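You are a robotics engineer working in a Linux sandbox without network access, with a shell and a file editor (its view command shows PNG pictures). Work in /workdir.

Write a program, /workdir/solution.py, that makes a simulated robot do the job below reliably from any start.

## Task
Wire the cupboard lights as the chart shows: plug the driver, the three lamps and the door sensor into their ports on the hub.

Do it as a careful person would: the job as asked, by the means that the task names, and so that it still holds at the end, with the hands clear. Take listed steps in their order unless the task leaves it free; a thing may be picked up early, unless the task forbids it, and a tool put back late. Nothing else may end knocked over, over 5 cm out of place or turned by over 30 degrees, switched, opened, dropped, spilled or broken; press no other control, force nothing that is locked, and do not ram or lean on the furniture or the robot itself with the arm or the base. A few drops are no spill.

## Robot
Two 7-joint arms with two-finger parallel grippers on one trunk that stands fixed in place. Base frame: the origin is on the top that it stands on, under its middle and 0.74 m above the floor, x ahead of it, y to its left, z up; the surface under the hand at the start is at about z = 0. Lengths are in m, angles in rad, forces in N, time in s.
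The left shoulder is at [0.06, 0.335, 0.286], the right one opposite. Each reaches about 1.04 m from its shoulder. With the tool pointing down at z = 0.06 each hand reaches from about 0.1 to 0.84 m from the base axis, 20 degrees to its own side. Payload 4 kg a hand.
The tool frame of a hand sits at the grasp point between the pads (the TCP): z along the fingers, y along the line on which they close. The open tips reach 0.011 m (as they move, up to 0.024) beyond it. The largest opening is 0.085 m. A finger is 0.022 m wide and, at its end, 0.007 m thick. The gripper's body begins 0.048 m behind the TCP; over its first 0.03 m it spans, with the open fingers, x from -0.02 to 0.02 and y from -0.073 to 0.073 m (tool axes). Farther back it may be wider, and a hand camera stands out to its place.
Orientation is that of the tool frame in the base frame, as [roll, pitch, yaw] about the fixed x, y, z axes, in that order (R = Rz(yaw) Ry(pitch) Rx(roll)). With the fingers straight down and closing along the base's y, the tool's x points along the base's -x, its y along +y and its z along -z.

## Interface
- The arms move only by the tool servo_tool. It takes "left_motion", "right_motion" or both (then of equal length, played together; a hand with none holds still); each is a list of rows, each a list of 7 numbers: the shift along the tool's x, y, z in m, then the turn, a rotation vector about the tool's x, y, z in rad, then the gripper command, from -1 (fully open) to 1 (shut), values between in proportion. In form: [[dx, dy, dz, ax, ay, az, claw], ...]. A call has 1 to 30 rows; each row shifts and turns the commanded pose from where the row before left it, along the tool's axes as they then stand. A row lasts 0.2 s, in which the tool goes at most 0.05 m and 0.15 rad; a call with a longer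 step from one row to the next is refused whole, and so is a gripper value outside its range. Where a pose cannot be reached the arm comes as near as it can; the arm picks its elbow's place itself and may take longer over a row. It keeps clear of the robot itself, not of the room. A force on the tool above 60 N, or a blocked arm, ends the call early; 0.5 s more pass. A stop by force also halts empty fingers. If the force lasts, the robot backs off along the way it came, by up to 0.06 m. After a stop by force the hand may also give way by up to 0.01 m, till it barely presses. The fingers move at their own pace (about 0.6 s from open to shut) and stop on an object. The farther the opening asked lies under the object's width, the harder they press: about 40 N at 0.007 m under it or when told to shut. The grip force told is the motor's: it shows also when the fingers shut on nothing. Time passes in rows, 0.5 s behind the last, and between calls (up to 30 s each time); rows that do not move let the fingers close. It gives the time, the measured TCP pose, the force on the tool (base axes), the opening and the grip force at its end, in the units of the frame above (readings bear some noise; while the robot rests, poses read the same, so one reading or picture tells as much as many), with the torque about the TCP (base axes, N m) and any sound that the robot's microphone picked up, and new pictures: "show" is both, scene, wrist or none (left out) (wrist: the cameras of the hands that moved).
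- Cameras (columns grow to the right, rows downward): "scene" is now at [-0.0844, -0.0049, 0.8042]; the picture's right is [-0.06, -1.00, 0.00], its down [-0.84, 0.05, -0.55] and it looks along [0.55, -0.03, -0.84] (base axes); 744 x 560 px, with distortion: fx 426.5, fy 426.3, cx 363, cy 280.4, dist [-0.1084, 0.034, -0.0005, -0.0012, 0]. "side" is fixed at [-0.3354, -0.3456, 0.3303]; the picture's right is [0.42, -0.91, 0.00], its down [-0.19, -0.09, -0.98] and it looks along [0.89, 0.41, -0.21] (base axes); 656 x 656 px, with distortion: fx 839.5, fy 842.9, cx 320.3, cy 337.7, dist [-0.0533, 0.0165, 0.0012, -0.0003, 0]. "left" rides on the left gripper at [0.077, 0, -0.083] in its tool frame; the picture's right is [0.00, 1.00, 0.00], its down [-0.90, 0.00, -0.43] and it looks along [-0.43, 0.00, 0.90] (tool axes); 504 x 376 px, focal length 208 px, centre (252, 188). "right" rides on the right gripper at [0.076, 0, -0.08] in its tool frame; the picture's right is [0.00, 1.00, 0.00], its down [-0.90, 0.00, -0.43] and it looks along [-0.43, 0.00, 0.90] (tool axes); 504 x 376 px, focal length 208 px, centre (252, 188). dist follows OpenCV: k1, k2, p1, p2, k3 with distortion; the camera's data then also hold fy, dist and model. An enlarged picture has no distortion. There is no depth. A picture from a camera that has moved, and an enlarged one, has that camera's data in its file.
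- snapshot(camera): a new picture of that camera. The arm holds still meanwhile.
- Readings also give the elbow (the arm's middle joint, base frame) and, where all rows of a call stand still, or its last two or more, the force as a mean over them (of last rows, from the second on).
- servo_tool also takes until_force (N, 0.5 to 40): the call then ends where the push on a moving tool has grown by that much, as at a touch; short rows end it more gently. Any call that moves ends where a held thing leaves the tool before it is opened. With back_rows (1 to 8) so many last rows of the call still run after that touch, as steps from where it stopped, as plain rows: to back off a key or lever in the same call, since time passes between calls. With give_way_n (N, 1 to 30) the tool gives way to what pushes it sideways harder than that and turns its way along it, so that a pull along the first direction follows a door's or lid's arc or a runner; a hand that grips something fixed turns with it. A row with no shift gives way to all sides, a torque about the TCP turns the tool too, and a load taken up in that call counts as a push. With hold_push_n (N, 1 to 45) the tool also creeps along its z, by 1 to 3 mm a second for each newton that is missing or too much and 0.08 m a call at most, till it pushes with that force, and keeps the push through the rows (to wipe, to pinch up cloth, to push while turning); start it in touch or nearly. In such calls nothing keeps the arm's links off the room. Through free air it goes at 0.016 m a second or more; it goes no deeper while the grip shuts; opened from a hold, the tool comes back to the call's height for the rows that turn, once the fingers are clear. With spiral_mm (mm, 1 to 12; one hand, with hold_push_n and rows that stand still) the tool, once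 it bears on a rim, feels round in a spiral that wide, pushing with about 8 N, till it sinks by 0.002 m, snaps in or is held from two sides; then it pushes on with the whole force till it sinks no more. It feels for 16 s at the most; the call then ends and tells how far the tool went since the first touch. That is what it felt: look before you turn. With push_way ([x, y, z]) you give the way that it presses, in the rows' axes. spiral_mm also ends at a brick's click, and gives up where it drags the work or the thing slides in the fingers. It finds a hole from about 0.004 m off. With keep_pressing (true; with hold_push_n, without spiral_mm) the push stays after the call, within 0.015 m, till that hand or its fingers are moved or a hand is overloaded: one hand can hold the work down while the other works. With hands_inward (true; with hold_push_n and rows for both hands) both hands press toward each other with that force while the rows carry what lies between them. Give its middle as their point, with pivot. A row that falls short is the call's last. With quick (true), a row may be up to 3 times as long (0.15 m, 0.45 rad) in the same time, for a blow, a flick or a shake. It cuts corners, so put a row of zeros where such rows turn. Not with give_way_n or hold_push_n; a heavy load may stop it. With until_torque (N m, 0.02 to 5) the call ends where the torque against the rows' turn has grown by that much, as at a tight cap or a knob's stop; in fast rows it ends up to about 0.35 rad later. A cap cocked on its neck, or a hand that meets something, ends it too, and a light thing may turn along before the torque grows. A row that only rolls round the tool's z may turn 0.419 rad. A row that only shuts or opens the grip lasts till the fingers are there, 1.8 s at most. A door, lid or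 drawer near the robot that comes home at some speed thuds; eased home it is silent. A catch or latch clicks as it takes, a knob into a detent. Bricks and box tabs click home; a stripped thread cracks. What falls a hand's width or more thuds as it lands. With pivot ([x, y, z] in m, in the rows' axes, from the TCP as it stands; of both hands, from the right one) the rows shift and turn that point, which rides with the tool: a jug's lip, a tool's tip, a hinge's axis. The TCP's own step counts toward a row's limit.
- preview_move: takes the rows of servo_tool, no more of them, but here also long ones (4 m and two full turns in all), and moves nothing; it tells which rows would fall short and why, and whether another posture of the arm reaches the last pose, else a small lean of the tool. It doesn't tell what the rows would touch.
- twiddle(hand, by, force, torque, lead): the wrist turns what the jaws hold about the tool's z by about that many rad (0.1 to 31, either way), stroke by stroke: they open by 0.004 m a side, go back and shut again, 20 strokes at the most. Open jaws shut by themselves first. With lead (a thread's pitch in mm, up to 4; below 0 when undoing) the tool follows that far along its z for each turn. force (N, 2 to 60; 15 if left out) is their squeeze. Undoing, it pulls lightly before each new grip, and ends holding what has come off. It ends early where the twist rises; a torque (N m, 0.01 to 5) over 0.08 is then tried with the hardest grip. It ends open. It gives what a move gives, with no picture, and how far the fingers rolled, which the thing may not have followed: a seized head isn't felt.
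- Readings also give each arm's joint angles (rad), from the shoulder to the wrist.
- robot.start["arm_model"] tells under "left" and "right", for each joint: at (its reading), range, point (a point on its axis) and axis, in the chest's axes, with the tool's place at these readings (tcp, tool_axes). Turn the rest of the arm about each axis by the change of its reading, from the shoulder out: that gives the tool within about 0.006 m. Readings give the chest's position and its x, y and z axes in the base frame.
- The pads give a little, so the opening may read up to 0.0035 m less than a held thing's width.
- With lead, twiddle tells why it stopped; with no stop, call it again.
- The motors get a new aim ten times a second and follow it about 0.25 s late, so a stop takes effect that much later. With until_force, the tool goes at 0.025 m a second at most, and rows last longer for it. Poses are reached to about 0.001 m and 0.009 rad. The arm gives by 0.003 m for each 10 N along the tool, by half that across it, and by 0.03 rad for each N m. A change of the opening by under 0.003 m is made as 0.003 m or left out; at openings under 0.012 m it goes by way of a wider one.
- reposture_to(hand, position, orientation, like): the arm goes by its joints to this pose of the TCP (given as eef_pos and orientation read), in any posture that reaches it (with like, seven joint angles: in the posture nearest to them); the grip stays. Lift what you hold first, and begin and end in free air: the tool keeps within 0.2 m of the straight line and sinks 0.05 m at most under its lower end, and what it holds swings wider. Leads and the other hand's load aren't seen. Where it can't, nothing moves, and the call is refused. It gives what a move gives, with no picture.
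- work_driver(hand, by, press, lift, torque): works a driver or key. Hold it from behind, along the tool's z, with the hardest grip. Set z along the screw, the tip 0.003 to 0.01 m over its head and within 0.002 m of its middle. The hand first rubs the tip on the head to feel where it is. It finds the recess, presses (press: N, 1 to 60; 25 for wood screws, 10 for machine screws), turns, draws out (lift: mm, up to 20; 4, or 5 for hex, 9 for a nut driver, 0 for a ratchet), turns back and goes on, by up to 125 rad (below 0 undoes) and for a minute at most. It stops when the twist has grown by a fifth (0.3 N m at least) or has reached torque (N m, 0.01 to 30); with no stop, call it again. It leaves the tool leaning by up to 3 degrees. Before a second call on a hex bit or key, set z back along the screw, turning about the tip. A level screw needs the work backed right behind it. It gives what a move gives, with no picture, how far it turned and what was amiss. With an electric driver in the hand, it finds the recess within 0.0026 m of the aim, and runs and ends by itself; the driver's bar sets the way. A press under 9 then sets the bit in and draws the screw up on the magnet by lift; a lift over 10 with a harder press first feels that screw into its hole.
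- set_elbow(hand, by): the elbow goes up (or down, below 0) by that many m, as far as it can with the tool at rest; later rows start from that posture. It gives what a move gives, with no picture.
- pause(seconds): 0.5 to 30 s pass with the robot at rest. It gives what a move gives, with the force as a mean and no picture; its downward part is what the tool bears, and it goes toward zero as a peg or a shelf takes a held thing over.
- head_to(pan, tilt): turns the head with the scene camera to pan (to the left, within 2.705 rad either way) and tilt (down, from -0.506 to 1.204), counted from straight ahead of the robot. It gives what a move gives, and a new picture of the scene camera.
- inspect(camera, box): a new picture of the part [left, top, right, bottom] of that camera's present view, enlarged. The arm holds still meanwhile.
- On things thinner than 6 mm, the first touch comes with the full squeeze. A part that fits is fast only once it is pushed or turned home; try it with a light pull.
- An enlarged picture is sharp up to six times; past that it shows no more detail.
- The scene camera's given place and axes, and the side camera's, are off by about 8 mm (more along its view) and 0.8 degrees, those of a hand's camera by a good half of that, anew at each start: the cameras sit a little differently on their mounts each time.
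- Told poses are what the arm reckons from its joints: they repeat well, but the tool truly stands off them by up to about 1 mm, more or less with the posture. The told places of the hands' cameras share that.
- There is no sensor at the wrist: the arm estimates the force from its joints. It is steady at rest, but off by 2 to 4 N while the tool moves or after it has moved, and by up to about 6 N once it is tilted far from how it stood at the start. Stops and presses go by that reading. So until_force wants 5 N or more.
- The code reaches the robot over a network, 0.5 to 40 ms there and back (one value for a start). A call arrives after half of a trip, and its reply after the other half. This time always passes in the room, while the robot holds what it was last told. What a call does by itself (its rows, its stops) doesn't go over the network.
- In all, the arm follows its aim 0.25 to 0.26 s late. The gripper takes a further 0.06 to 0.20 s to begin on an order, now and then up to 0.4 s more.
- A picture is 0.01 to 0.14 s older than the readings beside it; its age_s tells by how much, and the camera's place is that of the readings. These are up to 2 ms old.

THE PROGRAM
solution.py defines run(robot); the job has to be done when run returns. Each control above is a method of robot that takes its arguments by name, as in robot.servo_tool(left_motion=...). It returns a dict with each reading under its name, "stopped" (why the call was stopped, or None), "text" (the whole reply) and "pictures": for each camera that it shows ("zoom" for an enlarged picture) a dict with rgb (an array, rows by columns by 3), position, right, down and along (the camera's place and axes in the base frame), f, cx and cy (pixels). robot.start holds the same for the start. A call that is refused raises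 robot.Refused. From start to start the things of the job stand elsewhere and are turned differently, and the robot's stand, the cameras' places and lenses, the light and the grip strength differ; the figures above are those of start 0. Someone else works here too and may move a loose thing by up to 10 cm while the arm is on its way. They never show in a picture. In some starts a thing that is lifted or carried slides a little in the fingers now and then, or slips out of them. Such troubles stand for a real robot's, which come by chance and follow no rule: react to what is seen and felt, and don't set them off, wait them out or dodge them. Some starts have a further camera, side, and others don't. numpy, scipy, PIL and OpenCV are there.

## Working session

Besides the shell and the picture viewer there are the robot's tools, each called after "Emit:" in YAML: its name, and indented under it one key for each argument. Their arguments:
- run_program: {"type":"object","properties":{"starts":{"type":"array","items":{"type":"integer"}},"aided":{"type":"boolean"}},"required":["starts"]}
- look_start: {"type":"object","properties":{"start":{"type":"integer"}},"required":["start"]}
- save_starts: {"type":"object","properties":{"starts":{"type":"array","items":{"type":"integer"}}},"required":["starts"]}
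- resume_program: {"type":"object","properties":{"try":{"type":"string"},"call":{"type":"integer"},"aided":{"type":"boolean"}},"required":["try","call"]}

Start 0 reads:
t: 0.0
left_eef_pos: [0.4252, 0.1753, 0.3516]
left_orientation: [3.142, 0.0, -3.142]
left_wrist_force: [0.0, 0.0, 0.0]
left_moment: [0.0, 0.0, 0.0]
left_width: 0.0851
left_grip_force: 0.1
left_joint angles: [0.07, 0.23, -0.424, 1.475, 0.096, 1.457, 2.646]
left_elbow: [0.154, 0.3289, 0.6962]
right_eef_pos: [0.5025, -0.2074, 0.2705]
right_orientation: [-3.142, 0.0, -3.14]
right_wrist_force: [0.0, 0.0, 0.0]
right_moment: [0.0, 0.0, 0.0]
right_width: 0.0851
right_grip_force: 0.1
right_joint angles: [-0.319, 0.567, -0.979, 1.468, 0.473, 1.358, 2.456]
right_elbow: [0.268, -0.4069, 0.644]
chest position: [0.0, -0.0, 0.2858]
chest axes: [[1.0, 0.0004, 0.0], [-0.0004, 1.0, 0.0], [0.0, 0.0, 1.0]]
head pan, tilt: [-0.065, 0.993]
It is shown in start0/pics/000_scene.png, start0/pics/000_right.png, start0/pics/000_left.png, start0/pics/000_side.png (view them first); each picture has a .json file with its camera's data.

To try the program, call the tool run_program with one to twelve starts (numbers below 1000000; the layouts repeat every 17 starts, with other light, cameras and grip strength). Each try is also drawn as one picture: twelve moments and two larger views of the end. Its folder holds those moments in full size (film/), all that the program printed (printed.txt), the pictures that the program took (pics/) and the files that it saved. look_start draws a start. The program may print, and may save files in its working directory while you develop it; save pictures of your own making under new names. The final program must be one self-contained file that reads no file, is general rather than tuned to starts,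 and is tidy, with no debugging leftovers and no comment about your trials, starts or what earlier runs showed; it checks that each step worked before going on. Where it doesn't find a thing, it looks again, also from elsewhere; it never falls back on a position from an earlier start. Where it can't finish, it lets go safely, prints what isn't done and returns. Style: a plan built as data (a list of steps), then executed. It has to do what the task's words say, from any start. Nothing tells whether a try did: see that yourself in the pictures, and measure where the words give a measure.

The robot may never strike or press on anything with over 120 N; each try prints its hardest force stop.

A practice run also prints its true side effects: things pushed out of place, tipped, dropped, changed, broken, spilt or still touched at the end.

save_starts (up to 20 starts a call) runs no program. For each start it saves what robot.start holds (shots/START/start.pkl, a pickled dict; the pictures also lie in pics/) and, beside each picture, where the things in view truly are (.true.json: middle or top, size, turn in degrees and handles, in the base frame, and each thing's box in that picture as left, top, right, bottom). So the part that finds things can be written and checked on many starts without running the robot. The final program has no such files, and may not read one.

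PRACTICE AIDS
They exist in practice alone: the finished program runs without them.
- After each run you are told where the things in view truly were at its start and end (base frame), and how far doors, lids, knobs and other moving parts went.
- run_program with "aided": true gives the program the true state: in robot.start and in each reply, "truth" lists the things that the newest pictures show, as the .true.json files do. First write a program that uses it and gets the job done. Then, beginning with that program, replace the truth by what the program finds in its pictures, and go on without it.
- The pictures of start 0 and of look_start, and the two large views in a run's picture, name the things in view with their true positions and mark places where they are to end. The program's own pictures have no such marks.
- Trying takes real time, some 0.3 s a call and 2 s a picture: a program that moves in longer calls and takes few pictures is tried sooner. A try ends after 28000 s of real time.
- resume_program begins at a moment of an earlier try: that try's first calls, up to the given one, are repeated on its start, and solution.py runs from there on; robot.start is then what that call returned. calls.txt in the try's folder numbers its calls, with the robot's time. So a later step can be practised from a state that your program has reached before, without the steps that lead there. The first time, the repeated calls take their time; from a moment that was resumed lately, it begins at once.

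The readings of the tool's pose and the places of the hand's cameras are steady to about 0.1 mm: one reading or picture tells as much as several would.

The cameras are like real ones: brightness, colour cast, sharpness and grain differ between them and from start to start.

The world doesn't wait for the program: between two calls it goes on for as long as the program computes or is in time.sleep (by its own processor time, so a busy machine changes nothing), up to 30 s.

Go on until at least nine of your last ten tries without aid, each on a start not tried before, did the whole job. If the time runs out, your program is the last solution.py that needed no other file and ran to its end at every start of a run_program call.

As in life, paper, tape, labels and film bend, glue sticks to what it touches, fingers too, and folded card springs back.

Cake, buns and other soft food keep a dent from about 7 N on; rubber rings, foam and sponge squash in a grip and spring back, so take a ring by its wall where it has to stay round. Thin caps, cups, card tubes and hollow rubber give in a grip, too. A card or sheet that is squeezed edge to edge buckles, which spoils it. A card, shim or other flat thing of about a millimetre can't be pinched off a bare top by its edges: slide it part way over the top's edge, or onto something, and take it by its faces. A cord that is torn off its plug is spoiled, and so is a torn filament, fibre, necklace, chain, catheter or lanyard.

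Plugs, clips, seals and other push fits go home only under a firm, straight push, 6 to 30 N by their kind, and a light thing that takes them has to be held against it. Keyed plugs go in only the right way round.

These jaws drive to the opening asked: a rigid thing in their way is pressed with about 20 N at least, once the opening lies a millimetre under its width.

```bash
cd /workdir; ls -laR . | head -50; cat start0/pics/*.json; nproc; free -g; python3 -V
```

```text
.:
total 16
drwxr-xr-x  4 agent agent 4096 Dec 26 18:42 .
drwxr-xr-x 22 root  root  4096 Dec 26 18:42 ..
drwxr-xr-x  2 agent agent 4096 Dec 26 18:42 pics
drwxr-xr-x  3 agent agent 4096 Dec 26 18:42 start0

./pics:
total 8
drwxr-xr-x 2 agent agent 4096 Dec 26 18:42 .
drwxr-xr-x 4 agent agent 4096 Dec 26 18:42 ..

./start0:
total 12
drwxr-xr-x 3 agent agent 4096 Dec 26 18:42 .
drwxr-xr-x 4 agent agent 4096 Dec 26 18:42 ..
drwxr-xr-x 2 agent agent 4096 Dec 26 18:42 pics

./start0/pics:
total 1576
drwxr-xr-x 2 agent agent   4096 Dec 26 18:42 .
drwxr-xr-x 3 agent agent   4096 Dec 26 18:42 ..
-rw-r--r-- 1 agent agent    192 Jan  1  1970 000_left.json
-rw-r--r-- 1 agent agent 246441 Jan  1  1970 000_left.png
-rw-r--r-- 1 agent agent    196 Jan  1  1970 000_right.json
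-rw-r--r-- 1 agent agent 255488 Jan  1  1970 000_right.png
-rw-r--r-- 1 agent agent    276 Jan  1  1970 000_scene.json
-rw-r--r-- 1 agent agent 547358 Jan  1  1970 000_scene.png
-rw-r--r-- 1 agent agent    278 Jan  1  1970 000_side.json
-rw-r--r-- 1 agent agent 529573 Jan  1  1970 000_side.png
{"position": [0.3491, 0.1746, 0.4346], "right": [-0.0011, 1.0, 0.0023], "down": [0.9027, 0.0, 0.4304], "along": [0.4304, 0.0026, -0.9027], "f": 208.3, "cx": 252.0, "cy": 188.0, "age_s": 0.043}{"position": [0.4278, -0.2073, 0.3506], "right": [-0.0023, 1.0, 0.0021], "down": [0.9026, 0.0013, 0.4305], "along": [0.4305, 0.0029, -0.9026], "f": 208.3, "cx": 252.0, "cy": 188.0, "age_s": 0.018}{"position": [-0.0844, -0.0049, 0.8042], "right": [-0.0637, -0.998, 0.0], "down": [-0.836, 0.0534, -0.5461], "along": [0.545, -0.0348, -0.8377], "f": 426.5, "cx": 363.0, "cy": 280.4, "fy": 426.3, "dist": [-0.1084, 0.034, -0.0005, -0.0012, 0], "model": "radial", "age_s": 0.02}{"position": [-0.3354, -0.3456, 0.3303], "right": [0.4206, -0.9072, 0.0], "down": [-0.1937, -0.0898, -0.977], "along": [0.8863, 0.4109, -0.2135], "f": 839.5, "cx": 320.3, "cy": 337.7, "fy": 842.9, "dist": [-0.0533, 0.0165, 0.0012, -0.0003, 0], "model": "radial", "age_s": 0.095}2
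               total        used        free      shared  buff/cache   available
Mem:               3           0           3           0           0           3
Swap:              0           0           0
Python 3.13.15
```

View /workdir/start0/pics/000_scene.png

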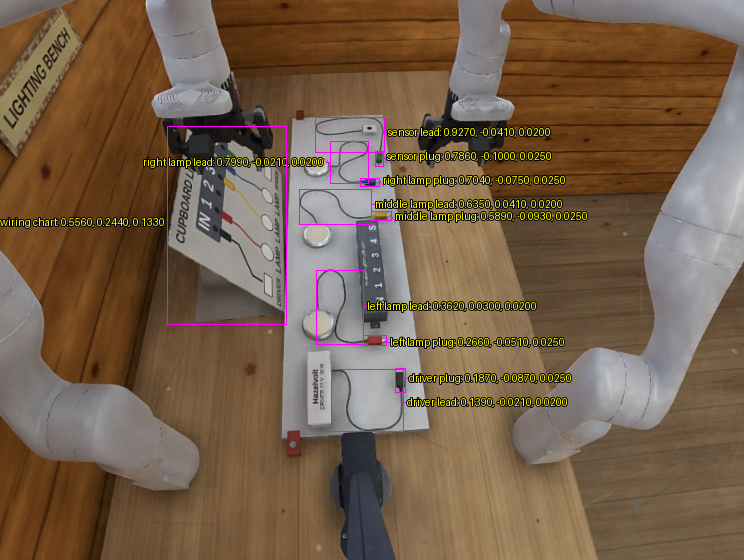

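View /workdir/start0/pics/000_right.png

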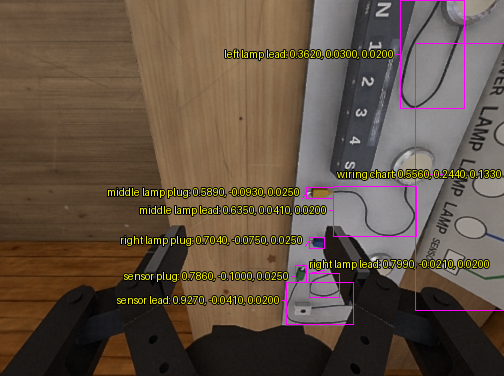

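View /workdir/start0/pics/000_left.png

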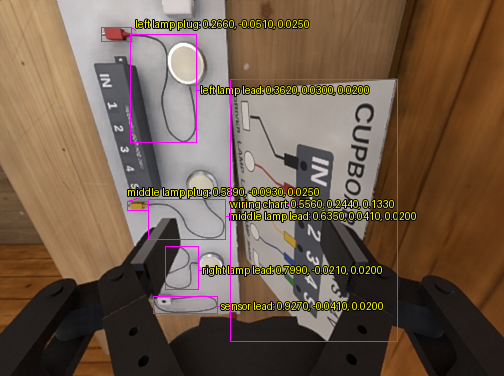

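View /workdir/start0/pics/000_side.png

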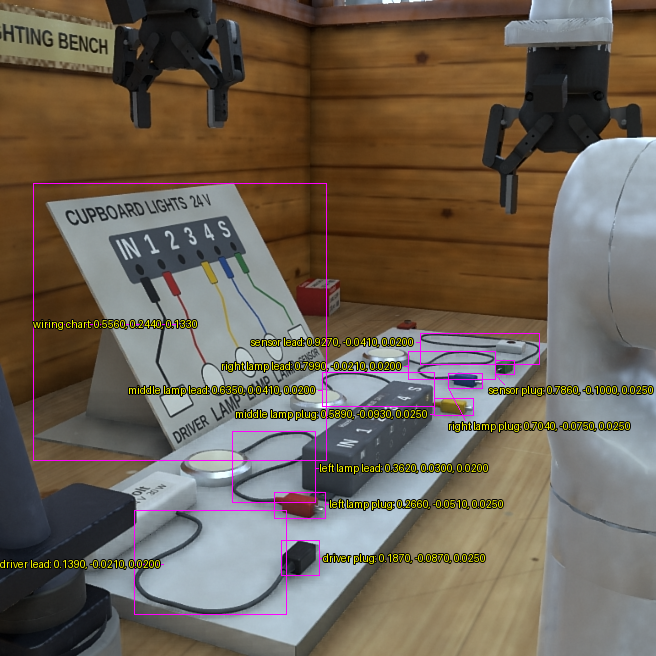

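Emit:
save_starts:
  starts: [0,1,2,3,4,5,6,7,8,9,10,11,12,13,14,15,16]

```text
shots/0: start.pkl, pics/000_scene.true.json, pics/000_right.true.json, pics/000_left.true.json, pics/000_side.true.json
shots/1: start.pkl, pics/000_scene.true.json, pics/000_right.true.json, pics/000_left.true.json, pics/000_side.true.json
shots/2: start.pkl, pics/000_scene.true.json, pics/000_right.true.json, pics/000_left.true.json, pics/000_side.true.json
shots/3: start.pkl, pics/000_scene.true.json, pics/000_right.true.json, pics/000_left.true.json, pics/000_side.true.json
shots/4: start.pkl, pics/000_scene.true.json, pics/000_right.true.json, pics/000_left.true.json, pics/000_side.true.json
shots/5: start.pkl, pics/000_scene.true.json, pics/000_right.true.json, pics/000_left.true.json, pics/000_side.true.json
shots/6: start.pkl, pics/000_scene.true.json, pics/000_right.true.json, pics/000_left.true.json, pics/000_side.true.json
shots/7: start.pkl, pics/000_scene.true.json, pics/000_right.true.json, pics/000_left.true.json, pics/000_side.true.json
shots/8: start.pkl, pics/000_scene.true.json, pics/000_right.true.json, pics/000_left.true.json, pics/000_side.true.json
shots/9: start.pkl, pics/000_scene.true.json, pics/000_right.true.json, pics/000_left.true.json, pics/000_side.true.json
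shots/10: start.pkl, pics/000_scene.true.json, pics/000_right.true.json, pics/000_left.true.json, pics/000_side.true.json
shots/11: start.pkl, pics/000_scene.true.json, pics/000_right.true.json, pics/000_left.true.json, pics/000_side.true.json
shots/12: start.pkl, pics/000_scene.true.json, pics/000_right.true.json, pics/000_left.true.json, pics/000_side.true.json
shots/13: start.pkl, pics/000_scene.true.json, pics/000_right.true.json, pics/000_left.true.json, pics/000_side.true.json
shots/14: start.pkl, pics/000_scene.true.json, pics/000_right.true.json, pics/000_left.true.json, pics/000_side.true.json
shots/15: start.pkl, pics/000_scene.true.json, pics/000_right.true.json, pics/000_left.true.json, pics/000_side.true.json
shots/16: start.pkl, pics/000_scene.true.json, pics/000_right.true.json, pics/000_left.true.json, pics/000_side.true.json
```

```bash
cd /workdir; ls shots/0 shots/0/pics; cat shots/0/pics/000_scene.true.json; python3 -c "
import pickle
d=pickle.load(open('shots/0/start.pkl','rb'))
for k,v in d.items():
    if k=='pictures':
        for c,p in v.items(): print(c,{a:(b if a!='rgb' else b.shape) for a,b in p.items()})
    else: print(k,repr(v))
"; pip list 2>/dev/null
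```

```text
shots/0:
pics
start.pkl

shots/0/pics:
000_left.json
000_left.png
000_left.true.json
000_right.json
000_right.png
000_right.true.json
000_scene.json
000_scene.png
000_scene.true.json
000_side.json
000_side.png
000_side.true.json
{"time_s": 0.0, "things": [{"name": "driver lead", "centre": [0.139, -0.021, 0.02], "corners": [[0.098, -0.061, 0.02], [0.161, -0.086, 0.025], [0.21, 0.042, 0.024], [0.118, 0.013, 0.02]], "top_z": 0.025, "box": [331, 369, 403, 431]}, {"name": "driver plug", "centre": [0.187, -0.087, 0.025], "size": [0.016, 0.014, 0.037], "yaw": -91.0, "tilt": 90, "foot_top_z": [0.018, 0.032], "box": [395, 368, 405, 392]}, {"name": "left lamp lead", "centre": [0.362, 0.03, 0.02], "corners": [[0.276, 0.023, 0.02], [0.267, -0.024, 0.025], [0.44, 0.028, 0.02], [0.429, 0.06, 0.02]], "top_z": 0.025, "box": [316, 270, 363, 344]}, {"name": "left lamp plug", "centre": [0.266, -0.051, 0.025], "size": [0.016, 0.014, 0.038], "yaw": 178.0, "tilt": 90, "foot_top_z": [0.018, 0.032], "box": [363, 335, 386, 345]}, {"name": "middle lamp lead", "centre": [0.635, 0.041, 0.02], "corners": [[0.575, 0.065, 0.024], [0.589, -0.066, 0.025], [0.689, 0.072, 0.02], [0.647, 0.107, 0.02]], "top_z": 0.025, "box": [299, 189, 371, 224]}, {"name": "middle lamp plug", "centre": [0.589, -0.093, 0.025], "size": [0.016, 0.014, 0.038], "yaw": -179.0, "tilt": 90, "foot_top_z": [0.018, 0.032], "box": [371, 211, 391, 220]}, {"name": "right lamp lead", "centre": [0.799, -0.021, 0.02], "corners": [[0.707, -0.049, 0.025], [0.859, -0.069, 0.02], [0.863, -0.014, 0.02], [0.77, 0.03, 0.024]], "top_z": 0.025, "box": [330, 141, 368, 183]}, {"name": "right lamp plug", "centre": [0.704, -0.075, 0.025], "size": [0.016, 0.014, 0.038], "yaw": 173.0, "tilt": 90, "foot_top_z": [0.018, 0.032], "box": [360, 178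, 379, 186]}, {"name": "sensor lead", "centre": [0.927, -0.041, 0.02], "corners": [[0.814, -0.105, 0.025], [0.946, -0.119, 0.02], [0.968, 0.033, 0.02], [0.93, 0.065, 0.02]], "top_z": 0.025, "box": [315, 117, 384, 152]}, {"name": "sensor plug", "centre": [0.786, -0.1, 0.025], "size": [0.016, 0.014, 0.042], "yaw": 80.0, "tilt": 90, "foot_top_z": [0.018, 0.032], "box": [375, 151, 383, 166]}, {"name": "wiring chart", "centre": [0.556, 0.244, 0.133], "size": [0.42, 0.193, 0.265], "yaw": 3.0, "tilt": 0, "foot_top_z": [0.0, 0.265], "box": [167, 126, 286, 324]}]}stopped None
text 't: 0.0\nleft_eef_pos: [0.4252, 0.1753, 0.3516]\nleft_orientation: [3.142, 0.0, -3.142]\nleft_wrist_force: [0.0, 0.0, 0.0]\nleft_moment: [0.0, 0.0, 0.0]\nleft_width: 0.0851\nleft_grip_force: 0.1\nleft_joint angles: [0.07, 0.23, -0.424, 1.475, 0.096, 1.457, 2.646]\nleft_elbow: [0.154, 0.3289, 0.6962]\nright_eef_pos: [0.5025, -0.2074, 0.2705]\nright_orientation: [-3.142, 0.0, -3.14]\nright_wrist_force: [0.0, 0.0, 0.0]\nright_moment: [0.0, 0.0, 0.0]\nright_width: 0.0851\nright_grip_force: 0.1\nright_joint angles: [-0.319, 0.567, -0.979, 1.468, 0.473, 1.358, 2.456]\nright_elbow: [0.268, -0.4069, 0.644]\nchest position: [0.0, -0.0, 0.2858]\nchest axes: [[1.0, 0.0004, 0.0], [-0.0004, 1.0, 0.0], [0.0, 0.0, 1.0]]\nhead pan, tilt: [-0.065, 0.993]'
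t 0.0
left_eef_pos [0.4252, 0.1753, 0.3516]
left_orientation [3.142, 0.0, -3.142]
left_wrist_force [0.0, 0.0, 0.0]
left_moment [0.0, 0.0, 0.0]
left_width 0.0851
left_grip_force 0.1
left_joint angles [0.07, 0.23, -0.424, 1.475, 0.096, 1.457, 2.646]
left_elbow [0.154, 0.3289, 0.6962]
right_eef_pos [0.5025, -0.2074, 0.2705]
right_orientation [-3.142, 0.0, -3.14]
right_wrist_force [0.0, 0.0, 0.0]
right_moment [0.0, 0.0, 0.0]
right_width 0.0851
right_grip_force 0.1
right_joint angles [-0.319, 0.567, -0.979, 1.468, 0.473, 1.358, 2.456]
right_elbow [0.268, -0.4069, 0.644]
chest position [0.0, -0.0, 0.2858]
chest axes [[1.0, 0.0004, 0.0], [-0.0004, 1.0, 0.0], [0.0, 0.0, 1.0]]
head pan, tilt [-0.065, 0.993]
scene {'position': array([-0.0844, -0.0049,  0.8042]), 'right': array([-0.0637, -0.998 ,  0.    ]), 'down': array([-0.836 ,  0.0534, -0.5461]), 'along': array([ 0.545 , -0.0348, -0.8377]), 'f': 426.5, 'cx': 363.0, 'cy': 280.4, 'fy': 426.3, 'dist': array([-0.1084,  0.034 , -0.0005, -0.0012,  0.    ]), 'model': 'radial', 'age_s': 0.02, 'rgb': (560, 744, 3)}
right {'position': array([ 0.4278, -0.2073,  0.3506]), 'right': array([-0.0023,  1.    ,  0.0021]), 'down': array([0.9026, 0.0013, 0.4305]), 'along': array([ 0.4305,  0.0029, -0.9026]), 'f': 208.3, 'cx': 252.0, 'cy': 188.0, 'age_s': 0.018, 'rgb': (376, 504, 3)}
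left {'position': array([0.3491, 0.1746, 0.4346]), 'right': array([-0.0011,  1.    ,  0.0023]), 'down': array([0.9027, 0.    , 0.4304]), 'along': array([ 0.4304,  0.0026, -0.9027]), 'f': 208.3, 'cx': 252.0, 'cy': 188.0, 'age_s': 0.043, 'rgb': (376, 504, 3)}
side {'position': array([-0.3354, -0.3456,  0.3303]), 'right': array([ 0.4206, -0.9072,  0.    ]), 'down': array([-0.1937, -0.0898, -0.977 ]), 'along': array([ 0.8863,  0.4109, -0.2135]), 'f': 839.5, 'cx': 320.3, 'cy': 337.7, 'fy': 842.9, 'dist': array([-0.0533,  0.0165,  0.0012, -0.0003,  0.    ]), 'model': 'radial', 'age_s': 0.095, 'rgb': (656, 656, 3)}
arm_model {'left': {'at': [0.07069, 0.23038, -0.42429, 1.47428, 0.09512, 1.45718, 2.64592], 'range': [[-3.05433, 3.05433], [-2.19911, 2.19911], [-3.05433, 3.05433], [0.03491, 2.53073], [-3.05433, 3.05433], [-2.04204, 2.04204], [-3.05433, 3.05433]], 'point': [[0.06, 0.33, -0.1283], [0.0604, 0.3354, 0.0], [0.1088, 0.3383, 0.2049], [0.1537, 0.3293, 0.4103], [0.3329, 0.2252, 0.3872], [0.4254, 0.175, 0.3752], [0.4254, 0.1749, 0.2077]], 'axis': [[0.0, 0.0, -1.0], [0.0706, 0.9975, 0.0], [0.2279, -0.0161, 0.9736], [0.4641, 0.8808, -0.094], [0.874, -0.4726, -0.1135], [0.4757, 0.8796, 0.0004], [0.0001, 0.0004, -1.0]], 'slides': [False, False, False, False, False, False, False], 'tcp': [0.4254, 0.175, 0.0657], 'tool_axes': [[-1.0, 0.0002, -0.0001], [0.0002, 1.0, 0.0004], [0.0001, 0.0004, -1.0]]}, 'right': {'at': [-0.31887, 0.56741, -0.97913, 1.46695, 0.47386, 1.35839, 2.45568], 'range': [[-3.05433, 3.05433], [-2.19911, 2.19911], [-3.05433, 3.05433], [0.03491, 2.53073], [-3.05433, 3.05433], [-2.04204, 2.04204], [-3.05433, 3.05433]], 'point': [[0.06, -0.33, -0.1283], [0.0583, -0.3351, 0.0], [0.1637, -0.3766, 0.1774], [0.2679, -0.4073, 0.3577], [0.4224, -0.2733, 0.3166], [0.5023,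 -0.2075, 0.2943], [0.5022, -0.2074, 0.1269]], 'axis': [[0.0, 0.0, 1.0], [0.3136, 0.9496, 0.0], [-0.5103, 0.1685, -0.8433], [-0.4898, 0.7491, 0.4461], [-0.7559, -0.6198, 0.2107], [-0.634, 0.7733, 0.0001], [-0.0001, -0.0002, 1.0]], 'slides': [False, False, False, False, False, False, False], 'tcp': [0.5022, -0.2074, -0.0152], 'tool_axes': [[-1.0, -0.0008, -0.0001], [-0.0008, 1.0, 0.0002], [0.0001, 0.0002, -1.0]]}}
```

```bash
cd /workdir; mkdir -p v; python3 -c "
import pickle,cv2,numpy as np
ims=[]
for s in range(17):
    d=pickle.load(open(f'shots/{s}/start.pkl','rb'))
    im=d['pictures']['scene']['rgb'][:,:,::-1].copy()
    print(s,im.shape,list(d['pictures']),d['pictures']['scene']['position'],d['pictures']['scene']['f'],d['left_eef_pos'],d['right_eef_pos'])
    im=cv2.resize(im,(744,560))
    cv2.putText(im,str(s),(10,30),0,1,(0,255,0),2)
    ims.append(im)
ims.append(ims[0]*0)
for k in range(3):
    g=ims[6*k:6*k+6]
    cv2.imwrite(f'v/m{k}.png',np.vstack([np.hstack(g[:3]),np.hstack(g[3:])]))
"
```

```text
0 (560, 744, 3) ['scene', 'right', 'left', 'side'] [-0.0844 -0.0049  0.8042] 426.5 [0.4252, 0.1753, 0.3516] [0.5025, -0.2074, 0.2705]
1 (560, 744, 3) ['scene', 'right', 'left', 'side'] [-7.930e-02 -4.000e-04  8.045e-01] 359.9 [0.4262, 0.1737, 0.2847] [0.5072, -0.2783, 0.3042]
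2 (560, 744, 3) ['scene', 'right', 'left', 'side'] [-8.450e-02  6.000e-04  8.039e-01] 404.0 [0.3501, 0.1382, 0.3741] [0.4174, -0.1927, 0.3207]
3 (560, 744, 3) ['scene', 'right', 'left', 'side'] [-0.0847 -0.0067  0.804 ] 356.8 [0.4271, 0.1705, 0.3615] [0.4292, -0.1655, 0.3343]
4 (560, 744, 3) ['scene', 'right', 'left', 'side'] [-0.0849 -0.0058  0.8037] 421.5 [0.416, 0.1957, 0.2726] [0.3557, -0.1227, 0.3772]
5 (560, 744, 3) ['scene', 'right', 'left', 'side'] [-0.0903 -0.0308  0.8047] 324.0 [0.4287, 0.1656, 0.3251] [0.4734, -0.2678, 0.2995]
6 (560, 744, 3) ['scene', 'right', 'left', 'side'] [-0.0856  0.0055  0.803 ] 365.9 [0.4271, 0.1703, 0.3691] [0.4353, -0.1499, 0.3043]
7 (560, 744, 3) ['scene', 'right', 'left', 'side'] [-0.0803 -0.0152  0.8105] 366.4 [0.4211, 0.1844, 0.3252] [0.4848, -0.2455, 0.3026]
8 (560, 744, 3) ['scene', 'right', 'left', 'side'] [-0.0853  0.0057  0.8034] 406.1 [0.4427, 0.1251, 0.3437] [0.4176, -0.1922, 0.3272]
9 (560, 744, 3) ['scene', 'right', 'left', 'side'] [-0.0902 -0.0217  0.8015] 419.7 [0.4254, 0.1746, 0.2836] [0.4303, -0.1624, 0.2755]
10 (560, 744, 3) ['scene', 'right', 'left', 'side'] [-0.0849  0.0141  0.805 ] 395.2 [0.4259, 0.1733, 0.3606] [0.4209, -0.1856, 0.3718]
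11 (560, 744, 3) ['scene', 'right', 'left', 'side'] [-8.370e-02 -1.000e-04  8.048e-01] 424.7 [0.424, 0.176, 0.3443] [0.4745, -0.2659, 0.3008]
12 (560, 744, 3) ['scene', 'right', 'left', 'side'] [-0.0898 -0.0147  0.8001] 435.9 [0.3377, 0.1659, 0.3758] [0.4023, -0.222, 0.3671]
13 (560, 744, 3) ['scene', 'right', 'left', 'side'] [-0.0831  0.003   0.8017] 347.6 [0.4111, 0.2066, 0.3377] [0.3978, -0.2306, 0.3781]
14 (560, 744, 3) ['scene', 'right', 'left', 'side'] [-0.0853  0.0256  0.8078] 345.0 [0.4259, 0.1726, 0.3181] [0.4278, -0.169, 0.3046]
15 (560, 744, 3) ['scene', 'right', 'left', 'side'] [-0.0855  0.0046  0.8032] 341.6 [0.4243, 0.1762, 0.3332] [0.4793, -0.2558, 0.2738]
16 (560, 744, 3) ['scene', 'right', 'left', 'side'] [-0.0834  0.      0.8051] 325.9 [0.4127, 0.2018, 0.3407] [0.4213, -0.184, 0.3177]
```

View /workdir/v/m0.png

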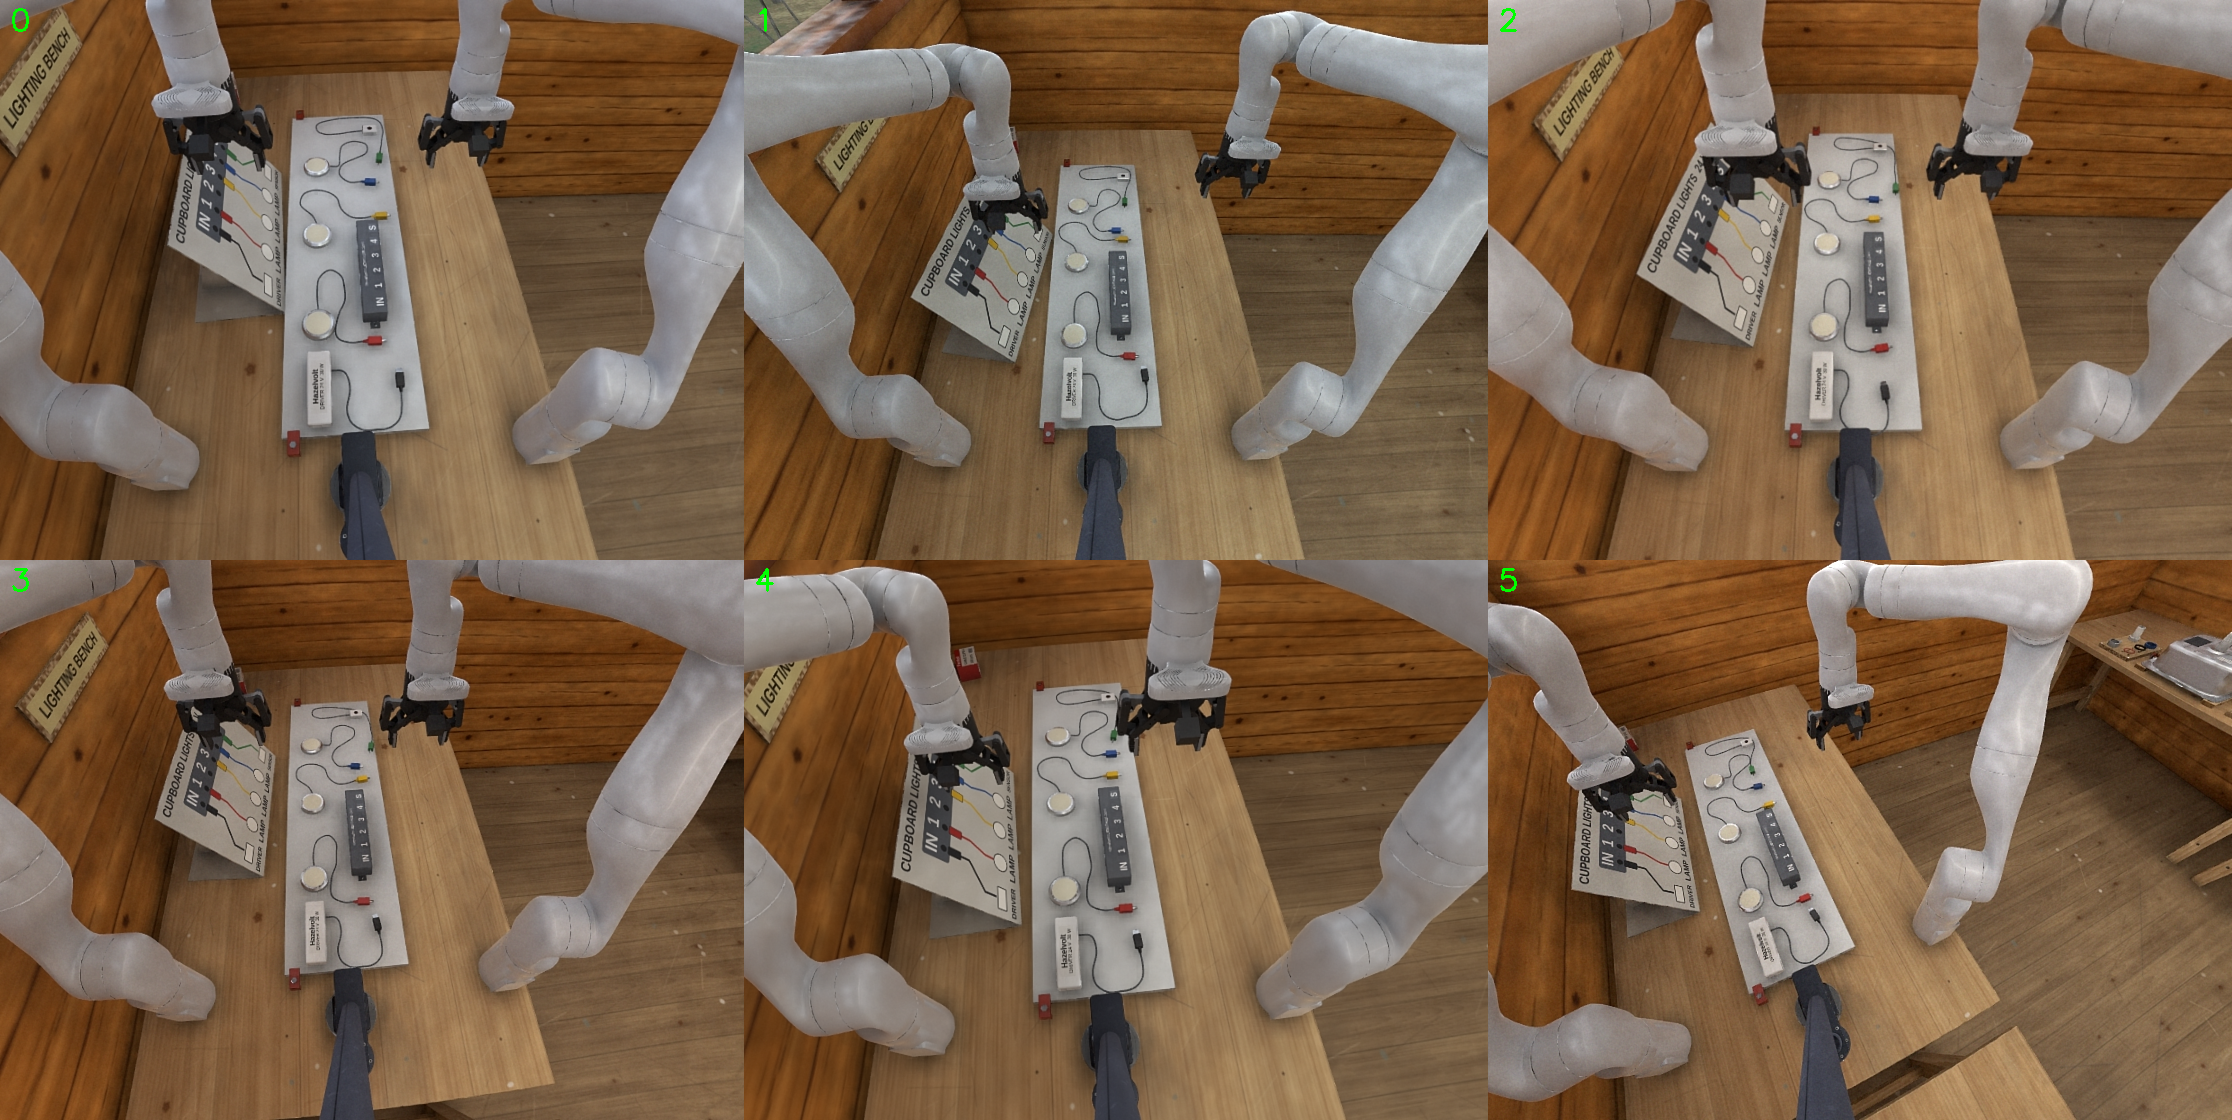

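View /workdir/v/m1.png

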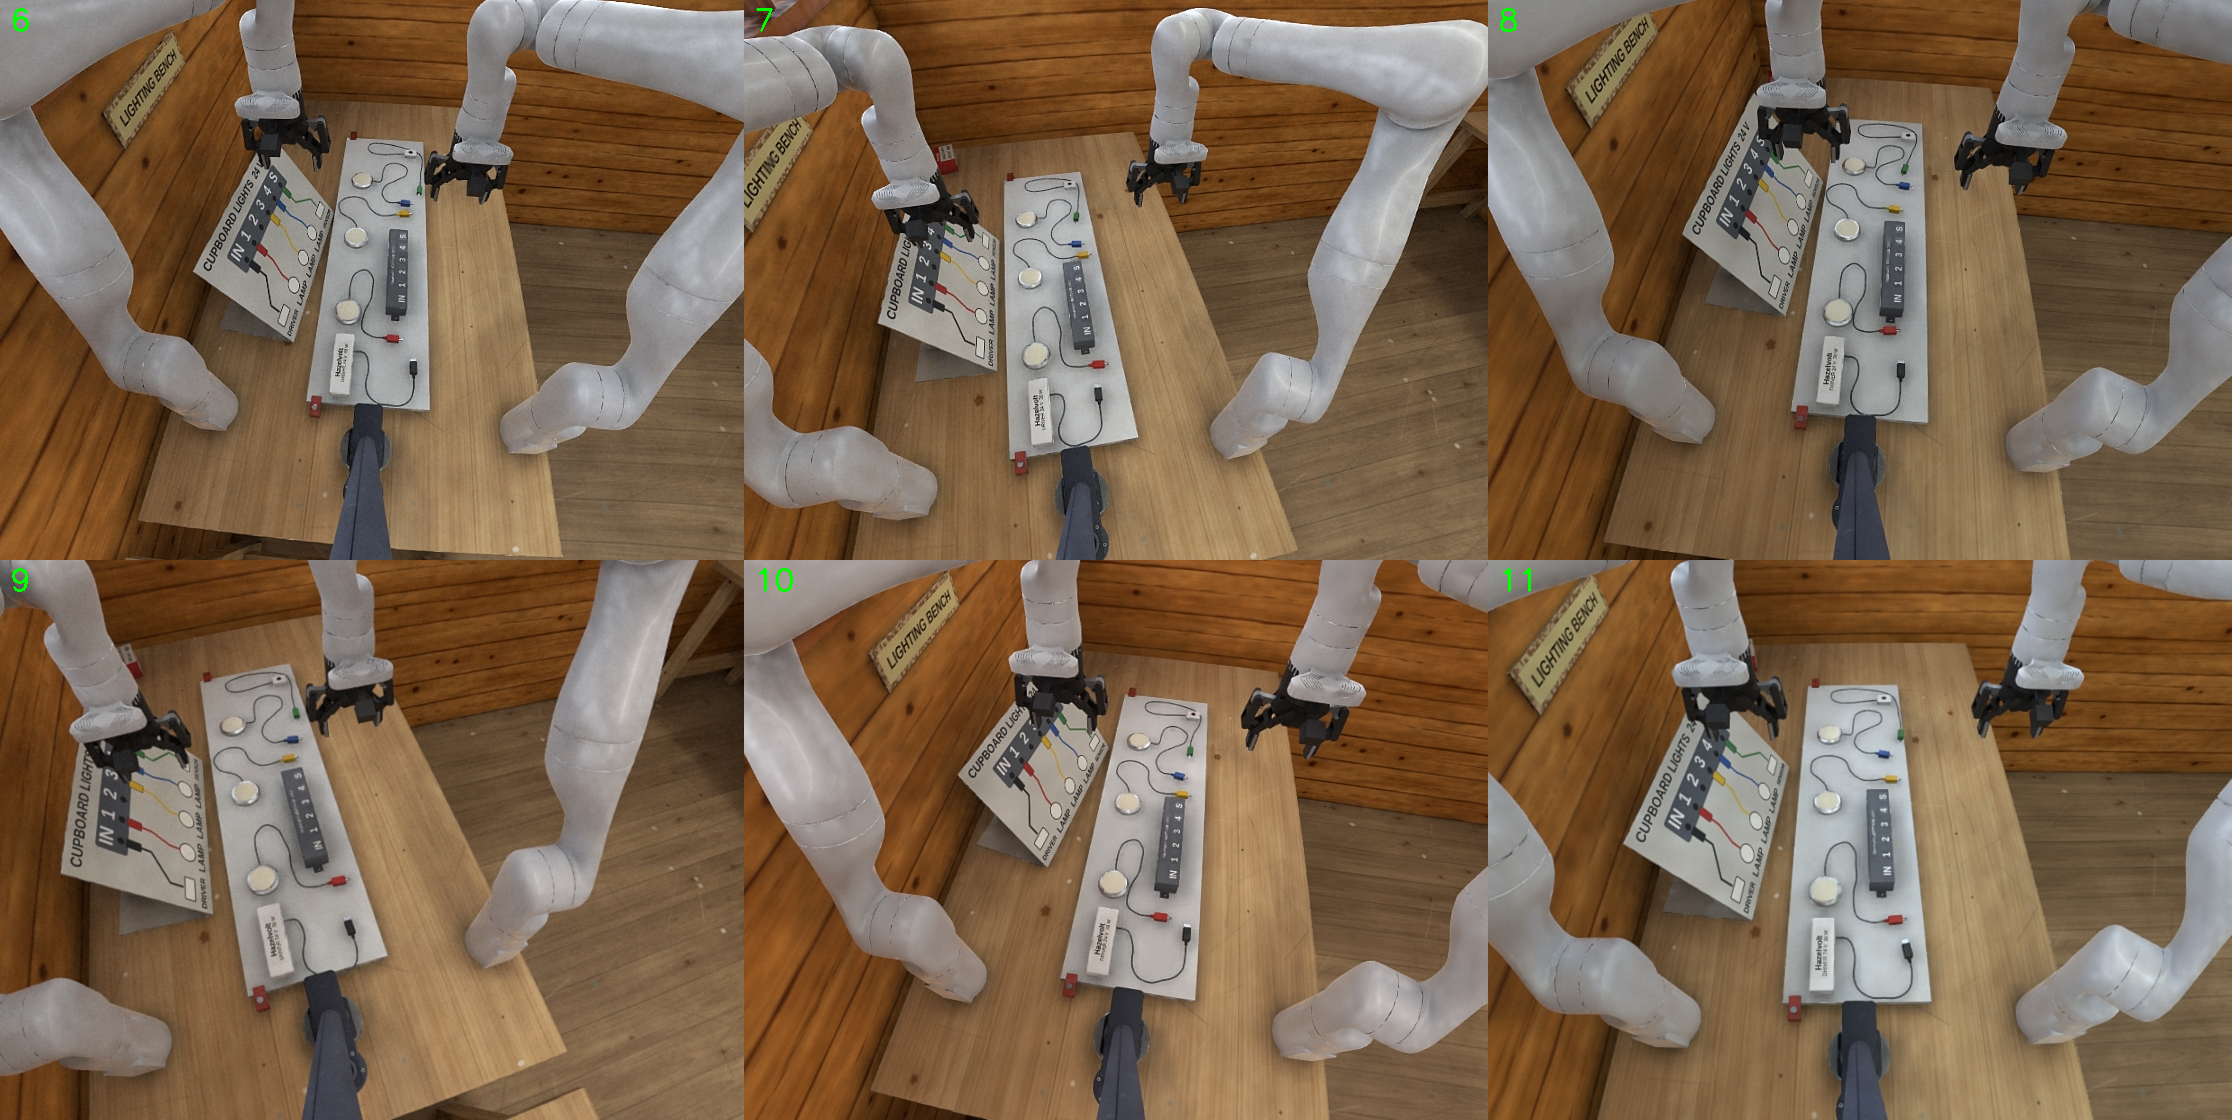

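View /workdir/v/m2.png

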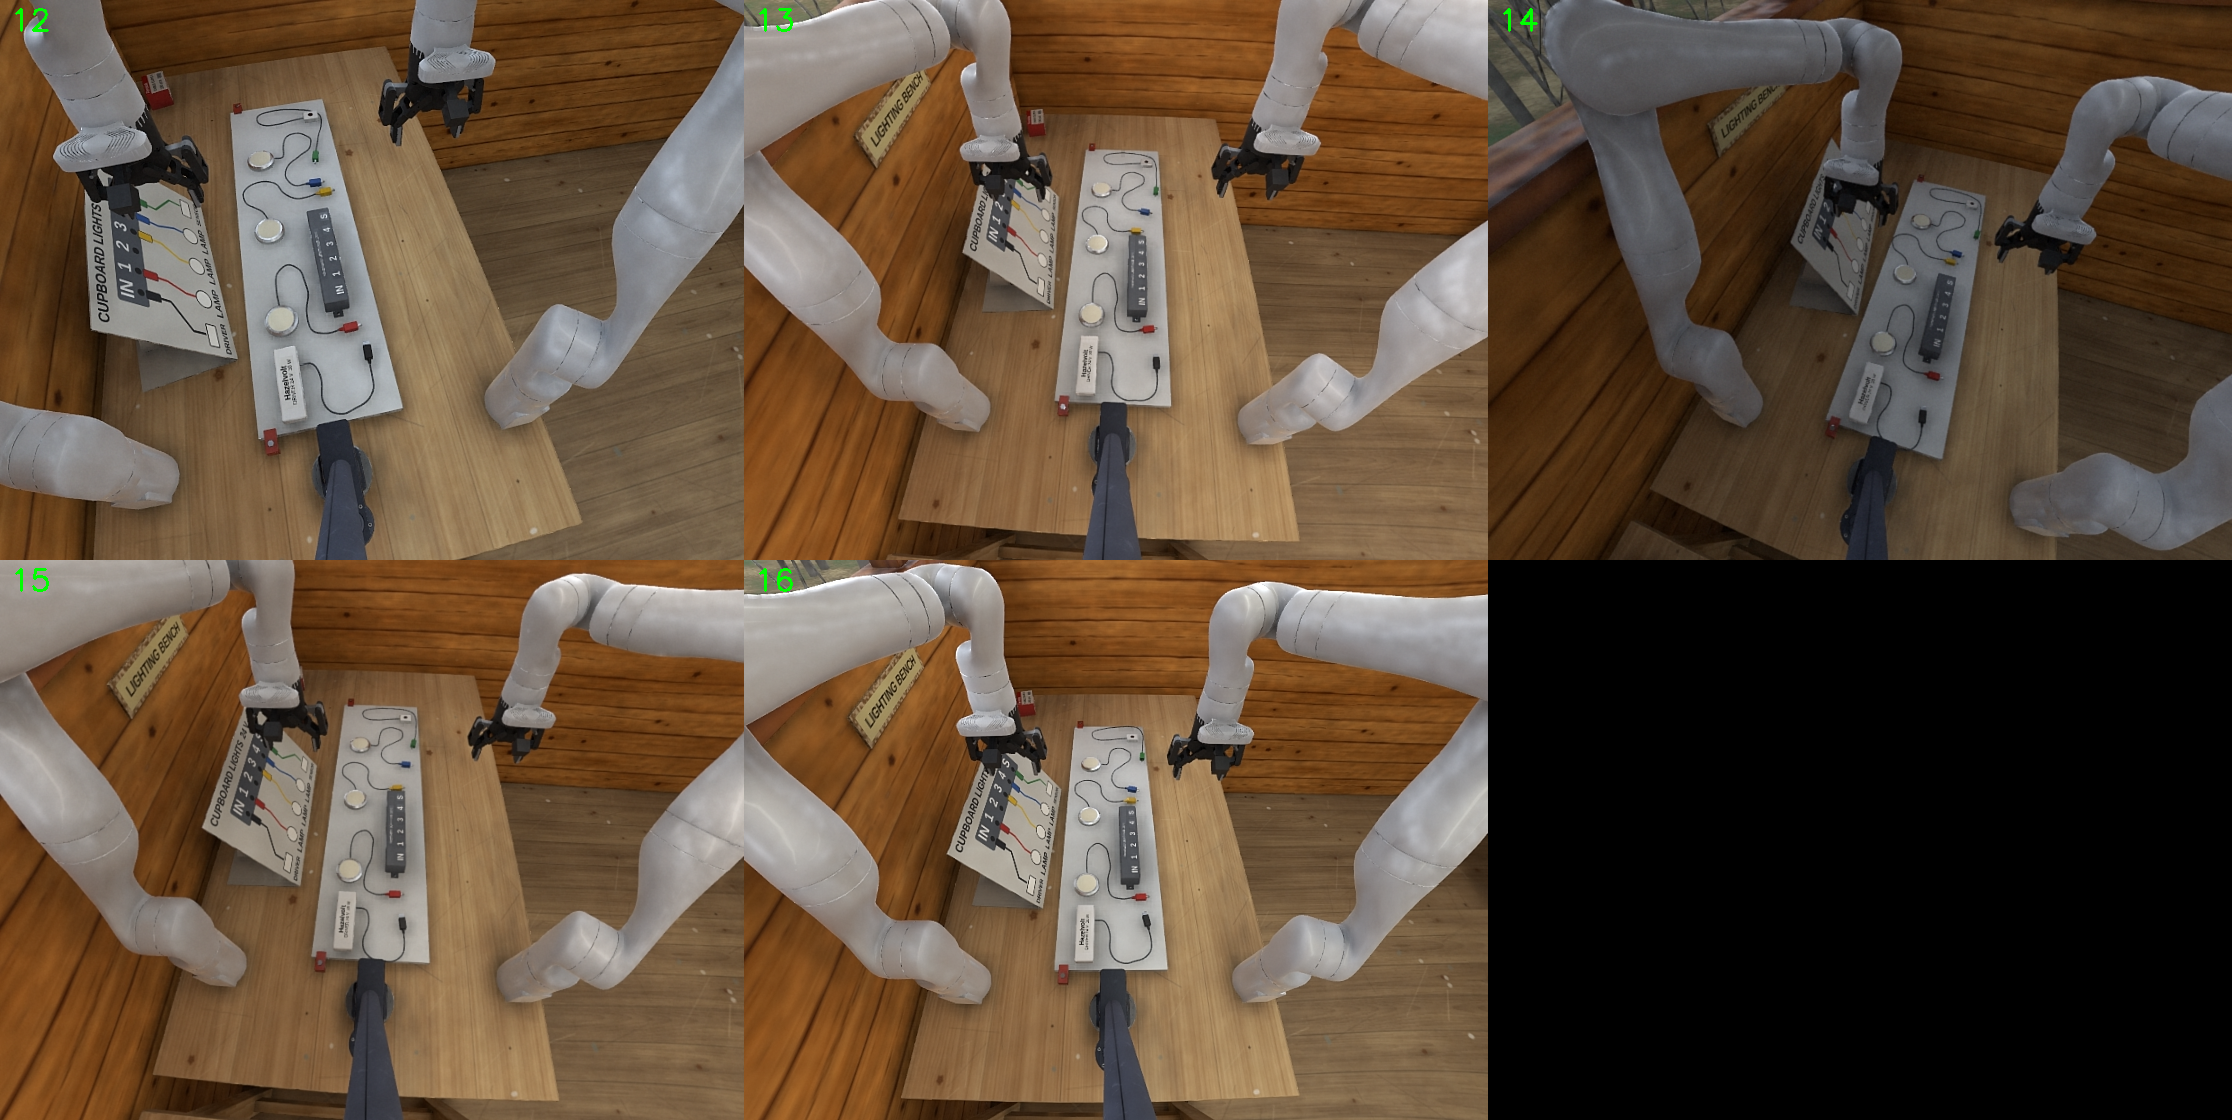

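```bash
cd /workdir; python3 -c "
import pickle,cv2,numpy as np,json
ims=[]
for s in range(17):
    d=pickle.load(open(f'shots/{s}/start.pkl','rb'))
    p=d['pictures']['side']
    im=p['rgb'][:,:,::-1].copy()
    print(s,im.shape,p['position'],p['f'])
    im=cv2.resize(im,(500,500))
    cv2.putText(im,str(s),(10,30),0,1,(0,255,0),2)
    ims.append(im)
    T={}
    for c in ['scene','side','left','right']:
        for t in json.load(open(f'shots/{s}/pics/000_{c}.true.json'))['things']: T[t['name']]=t
    print('   ',' | '.join(f\"{n[:6]} {t['centre'][0]:.3f} {t['centre'][1]:.3f} {t['centre'][2]:.3f} {t['yaw']:.0f}\" for n,t in T.items() if 'yaw' in t))
ims.append(ims[0]*0)
for k in range(2):
    g=ims[9*k:9*k+9]
    cv2.imwrite(f'v/m{k}.png',np.vstack([np.hstack(g[:3]),np.hstack(g[3:6]),np.hstack(g[6:])]))
"
```

```text
0 (656, 656, 3) [-0.3354 -0.3456  0.3303] 839.5
    driver 0.187 -0.087 0.025 -91 | left l 0.266 -0.051 0.025 178 | middle 0.589 -0.093 0.025 -179 | right  0.704 -0.075 0.025 173 | sensor 0.786 -0.100 0.025 80 | wiring 0.556 0.244 0.133 3
1 (656, 656, 3) [-0.229  -0.3232  0.6576] 744.4
    driver 0.208 -0.101 0.025 -86 | left l 0.251 -0.073 0.025 177 | middle 0.621 -0.076 0.025 176 | right  0.658 -0.057 0.025 179 | sensor 0.778 -0.084 0.025 86 | wiring 0.470 0.270 0.133 -9
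2 (656, 656, 3) [ 1.1625 -0.3338  0.763 ] 641.5
    driver 0.166 -0.060 0.025 -82 | left l 0.258 -0.063 0.025 -171 | middle 0.621 -0.061 0.025 -175 | right  0.691 -0.063 0.025 175 | sensor 0.728 -0.119 0.025 86 | wiring 0.489 0.292 0.133 -6
3 (656, 656, 3) [-0.199  -0.3581  0.6683] 791.0
    driver 0.188 -0.072 0.025 -83 | left l 0.240 -0.052 0.025 177 | middle 0.616 -0.083 0.025 -172 | right  0.668 -0.068 0.025 171 | sensor 0.741 -0.117 0.025 78 | wiring 0.547 0.283 0.133 -2
4 (656, 656, 3) [ 1.1512 -0.453   0.6946] 687.7
    driver 0.190 -0.072 0.025 -86 | left l 0.256 -0.062 0.025 178 | middle 0.614 -0.071 0.025 180 | right  0.688 -0.076 0.025 178 | sensor 0.748 -0.083 0.025 77 | wiring 0.453 0.268 0.133 4
5 (656, 656, 3) [ 1.1122 -0.3507  0.8055] 640.7
    driver 0.206 -0.070 0.025 -80 | left l 0.255 -0.070 0.025 -180 | middle 0.594 -0.079 0.025 179 | right  0.683 -0.068 0.025 170 | sensor 0.758 -0.065 0.025 85 | wiring 0.556 0.289 0.133 -2
6 (656, 656, 3) [ 0.9545 -0.5856  0.7908] 572.9
    driver 0.184 -0.093 0.025 -87 | left l 0.246 -0.050 0.025 178 | middle 0.638 -0.072 0.025 -174 | right  0.681 -0.074 0.025 178 | sensor 0.732 -0.112 0.025 84 | wiring 0.447 0.259 0.133 -7
7 (656, 656, 3) [ 0.0111 -0.2817  0.9194] 629.3
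    driver 0.198 -0.063 0.025 -93 | left l 0.262 -0.080 0.025 175 | middle 0.596 -0.092 0.025 180 | right  0.641 -0.078 0.025 171 | sensor 0.748 -0.085 0.025 76 | wiring 0.505 0.252 0.133 -1
8 (656, 656, 3) [ 0.9319 -0.5645  0.828 ] 581.1
    driver 0.193 -0.074 0.025 -90 | left l 0.276 -0.054 0.025 -174 | middle 0.617 -0.056 0.025 174 | right  0.704 -0.080 0.025 173 | sensor 0.763 -0.075 0.025 76 | wiring 0.517 0.260 0.133 -5
9 (656, 656, 3) [ 1.1802 -0.4574  0.667 ] 713.6
    driver 0.166 -0.077 0.025 -87 | left l 0.261 -0.088 0.025 176 | middle 0.614 -0.058 0.025 180 | right  0.672 -0.080 0.025 170 | sensor 0.757 -0.103 0.025 88 | wiring 0.487 0.264 0.133 -3
10 (656, 656, 3) [ 1.0573 -0.4777  0.7983] 664.6
    driver 0.223 -0.103 0.025 -89 | left l 0.248 -0.051 0.025 -179 | middle 0.591 -0.075 0.025 -179 | right  0.653 -0.063 0.025 170 | sensor 0.746 -0.083 0.025 90 | wiring 0.560 0.280 0.133 -10
11 (656, 656, 3) [-0.1015 -0.2847  0.8214] 661.2
    driver 0.187 -0.092 0.025 -81 | left l 0.245 -0.079 0.025 -175 | middle 0.608 -0.092 0.025 178 | right  0.692 -0.078 0.025 166 | sensor 0.758 -0.121 0.025 84 | wiring 0.473 0.285 0.133 -6
12 (656, 656, 3) [ 1.2339 -0.3223  0.6576] 646.8
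    driver 0.213 -0.090 0.025 -93 | left l 0.267 -0.073 0.025 -178 | middle 0.628 -0.084 0.025 -178 | right  0.662 -0.064 0.025 177 | sensor 0.745 -0.073 0.025 78 | wiring 0.446 0.289 0.133 9
13 (656, 656, 3) [ 1.0728 -0.5021  0.7371] 654.0
    driver 0.193 -0.097 0.025 -87 | left l 0.276 -0.085 0.025 -171 | middle 0.595 -0.053 0.025 -179 | right  0.674 -0.081 0.025 167 | sensor 0.763 -0.113 0.025 84 | wiring 0.532 0.284 0.133 5
14 (656, 656, 3) [ 1.1353 -0.1262  0.8462] 574.7
    driver 0.168 -0.068 0.025 -81 | left l 0.266 -0.078 0.025 -178 | middle 0.630 -0.059 0.025 176 | right  0.668 -0.073 0.025 176 | sensor 0.765 -0.117 0.025 86 | wiring 0.570 0.282 0.133 9
15 (656, 656, 3) [ 0.9682 -0.3483  0.9261] 614.5
    driver 0.181 -0.068 0.025 -83 | left l 0.250 -0.055 0.025 -177 | middle 0.589 -0.060 0.025 -174 | right  0.687 -0.088 0.025 174 | sensor 0.777 -0.108 0.025 78 | wiring 0.474 0.290 0.133 1
16 (656, 656, 3) [ 0.9386 -0.409   0.9221] 669.6
    driver 0.213 -0.086 0.025 -79 | left l 0.272 -0.081 0.025 -177 | middle 0.602 -0.071 0.025 -180 | right  0.649 -0.076 0.025 167 | sensor 0.801 -0.114 0.025 85 | wiring 0.462 0.266 0.133 -2
```

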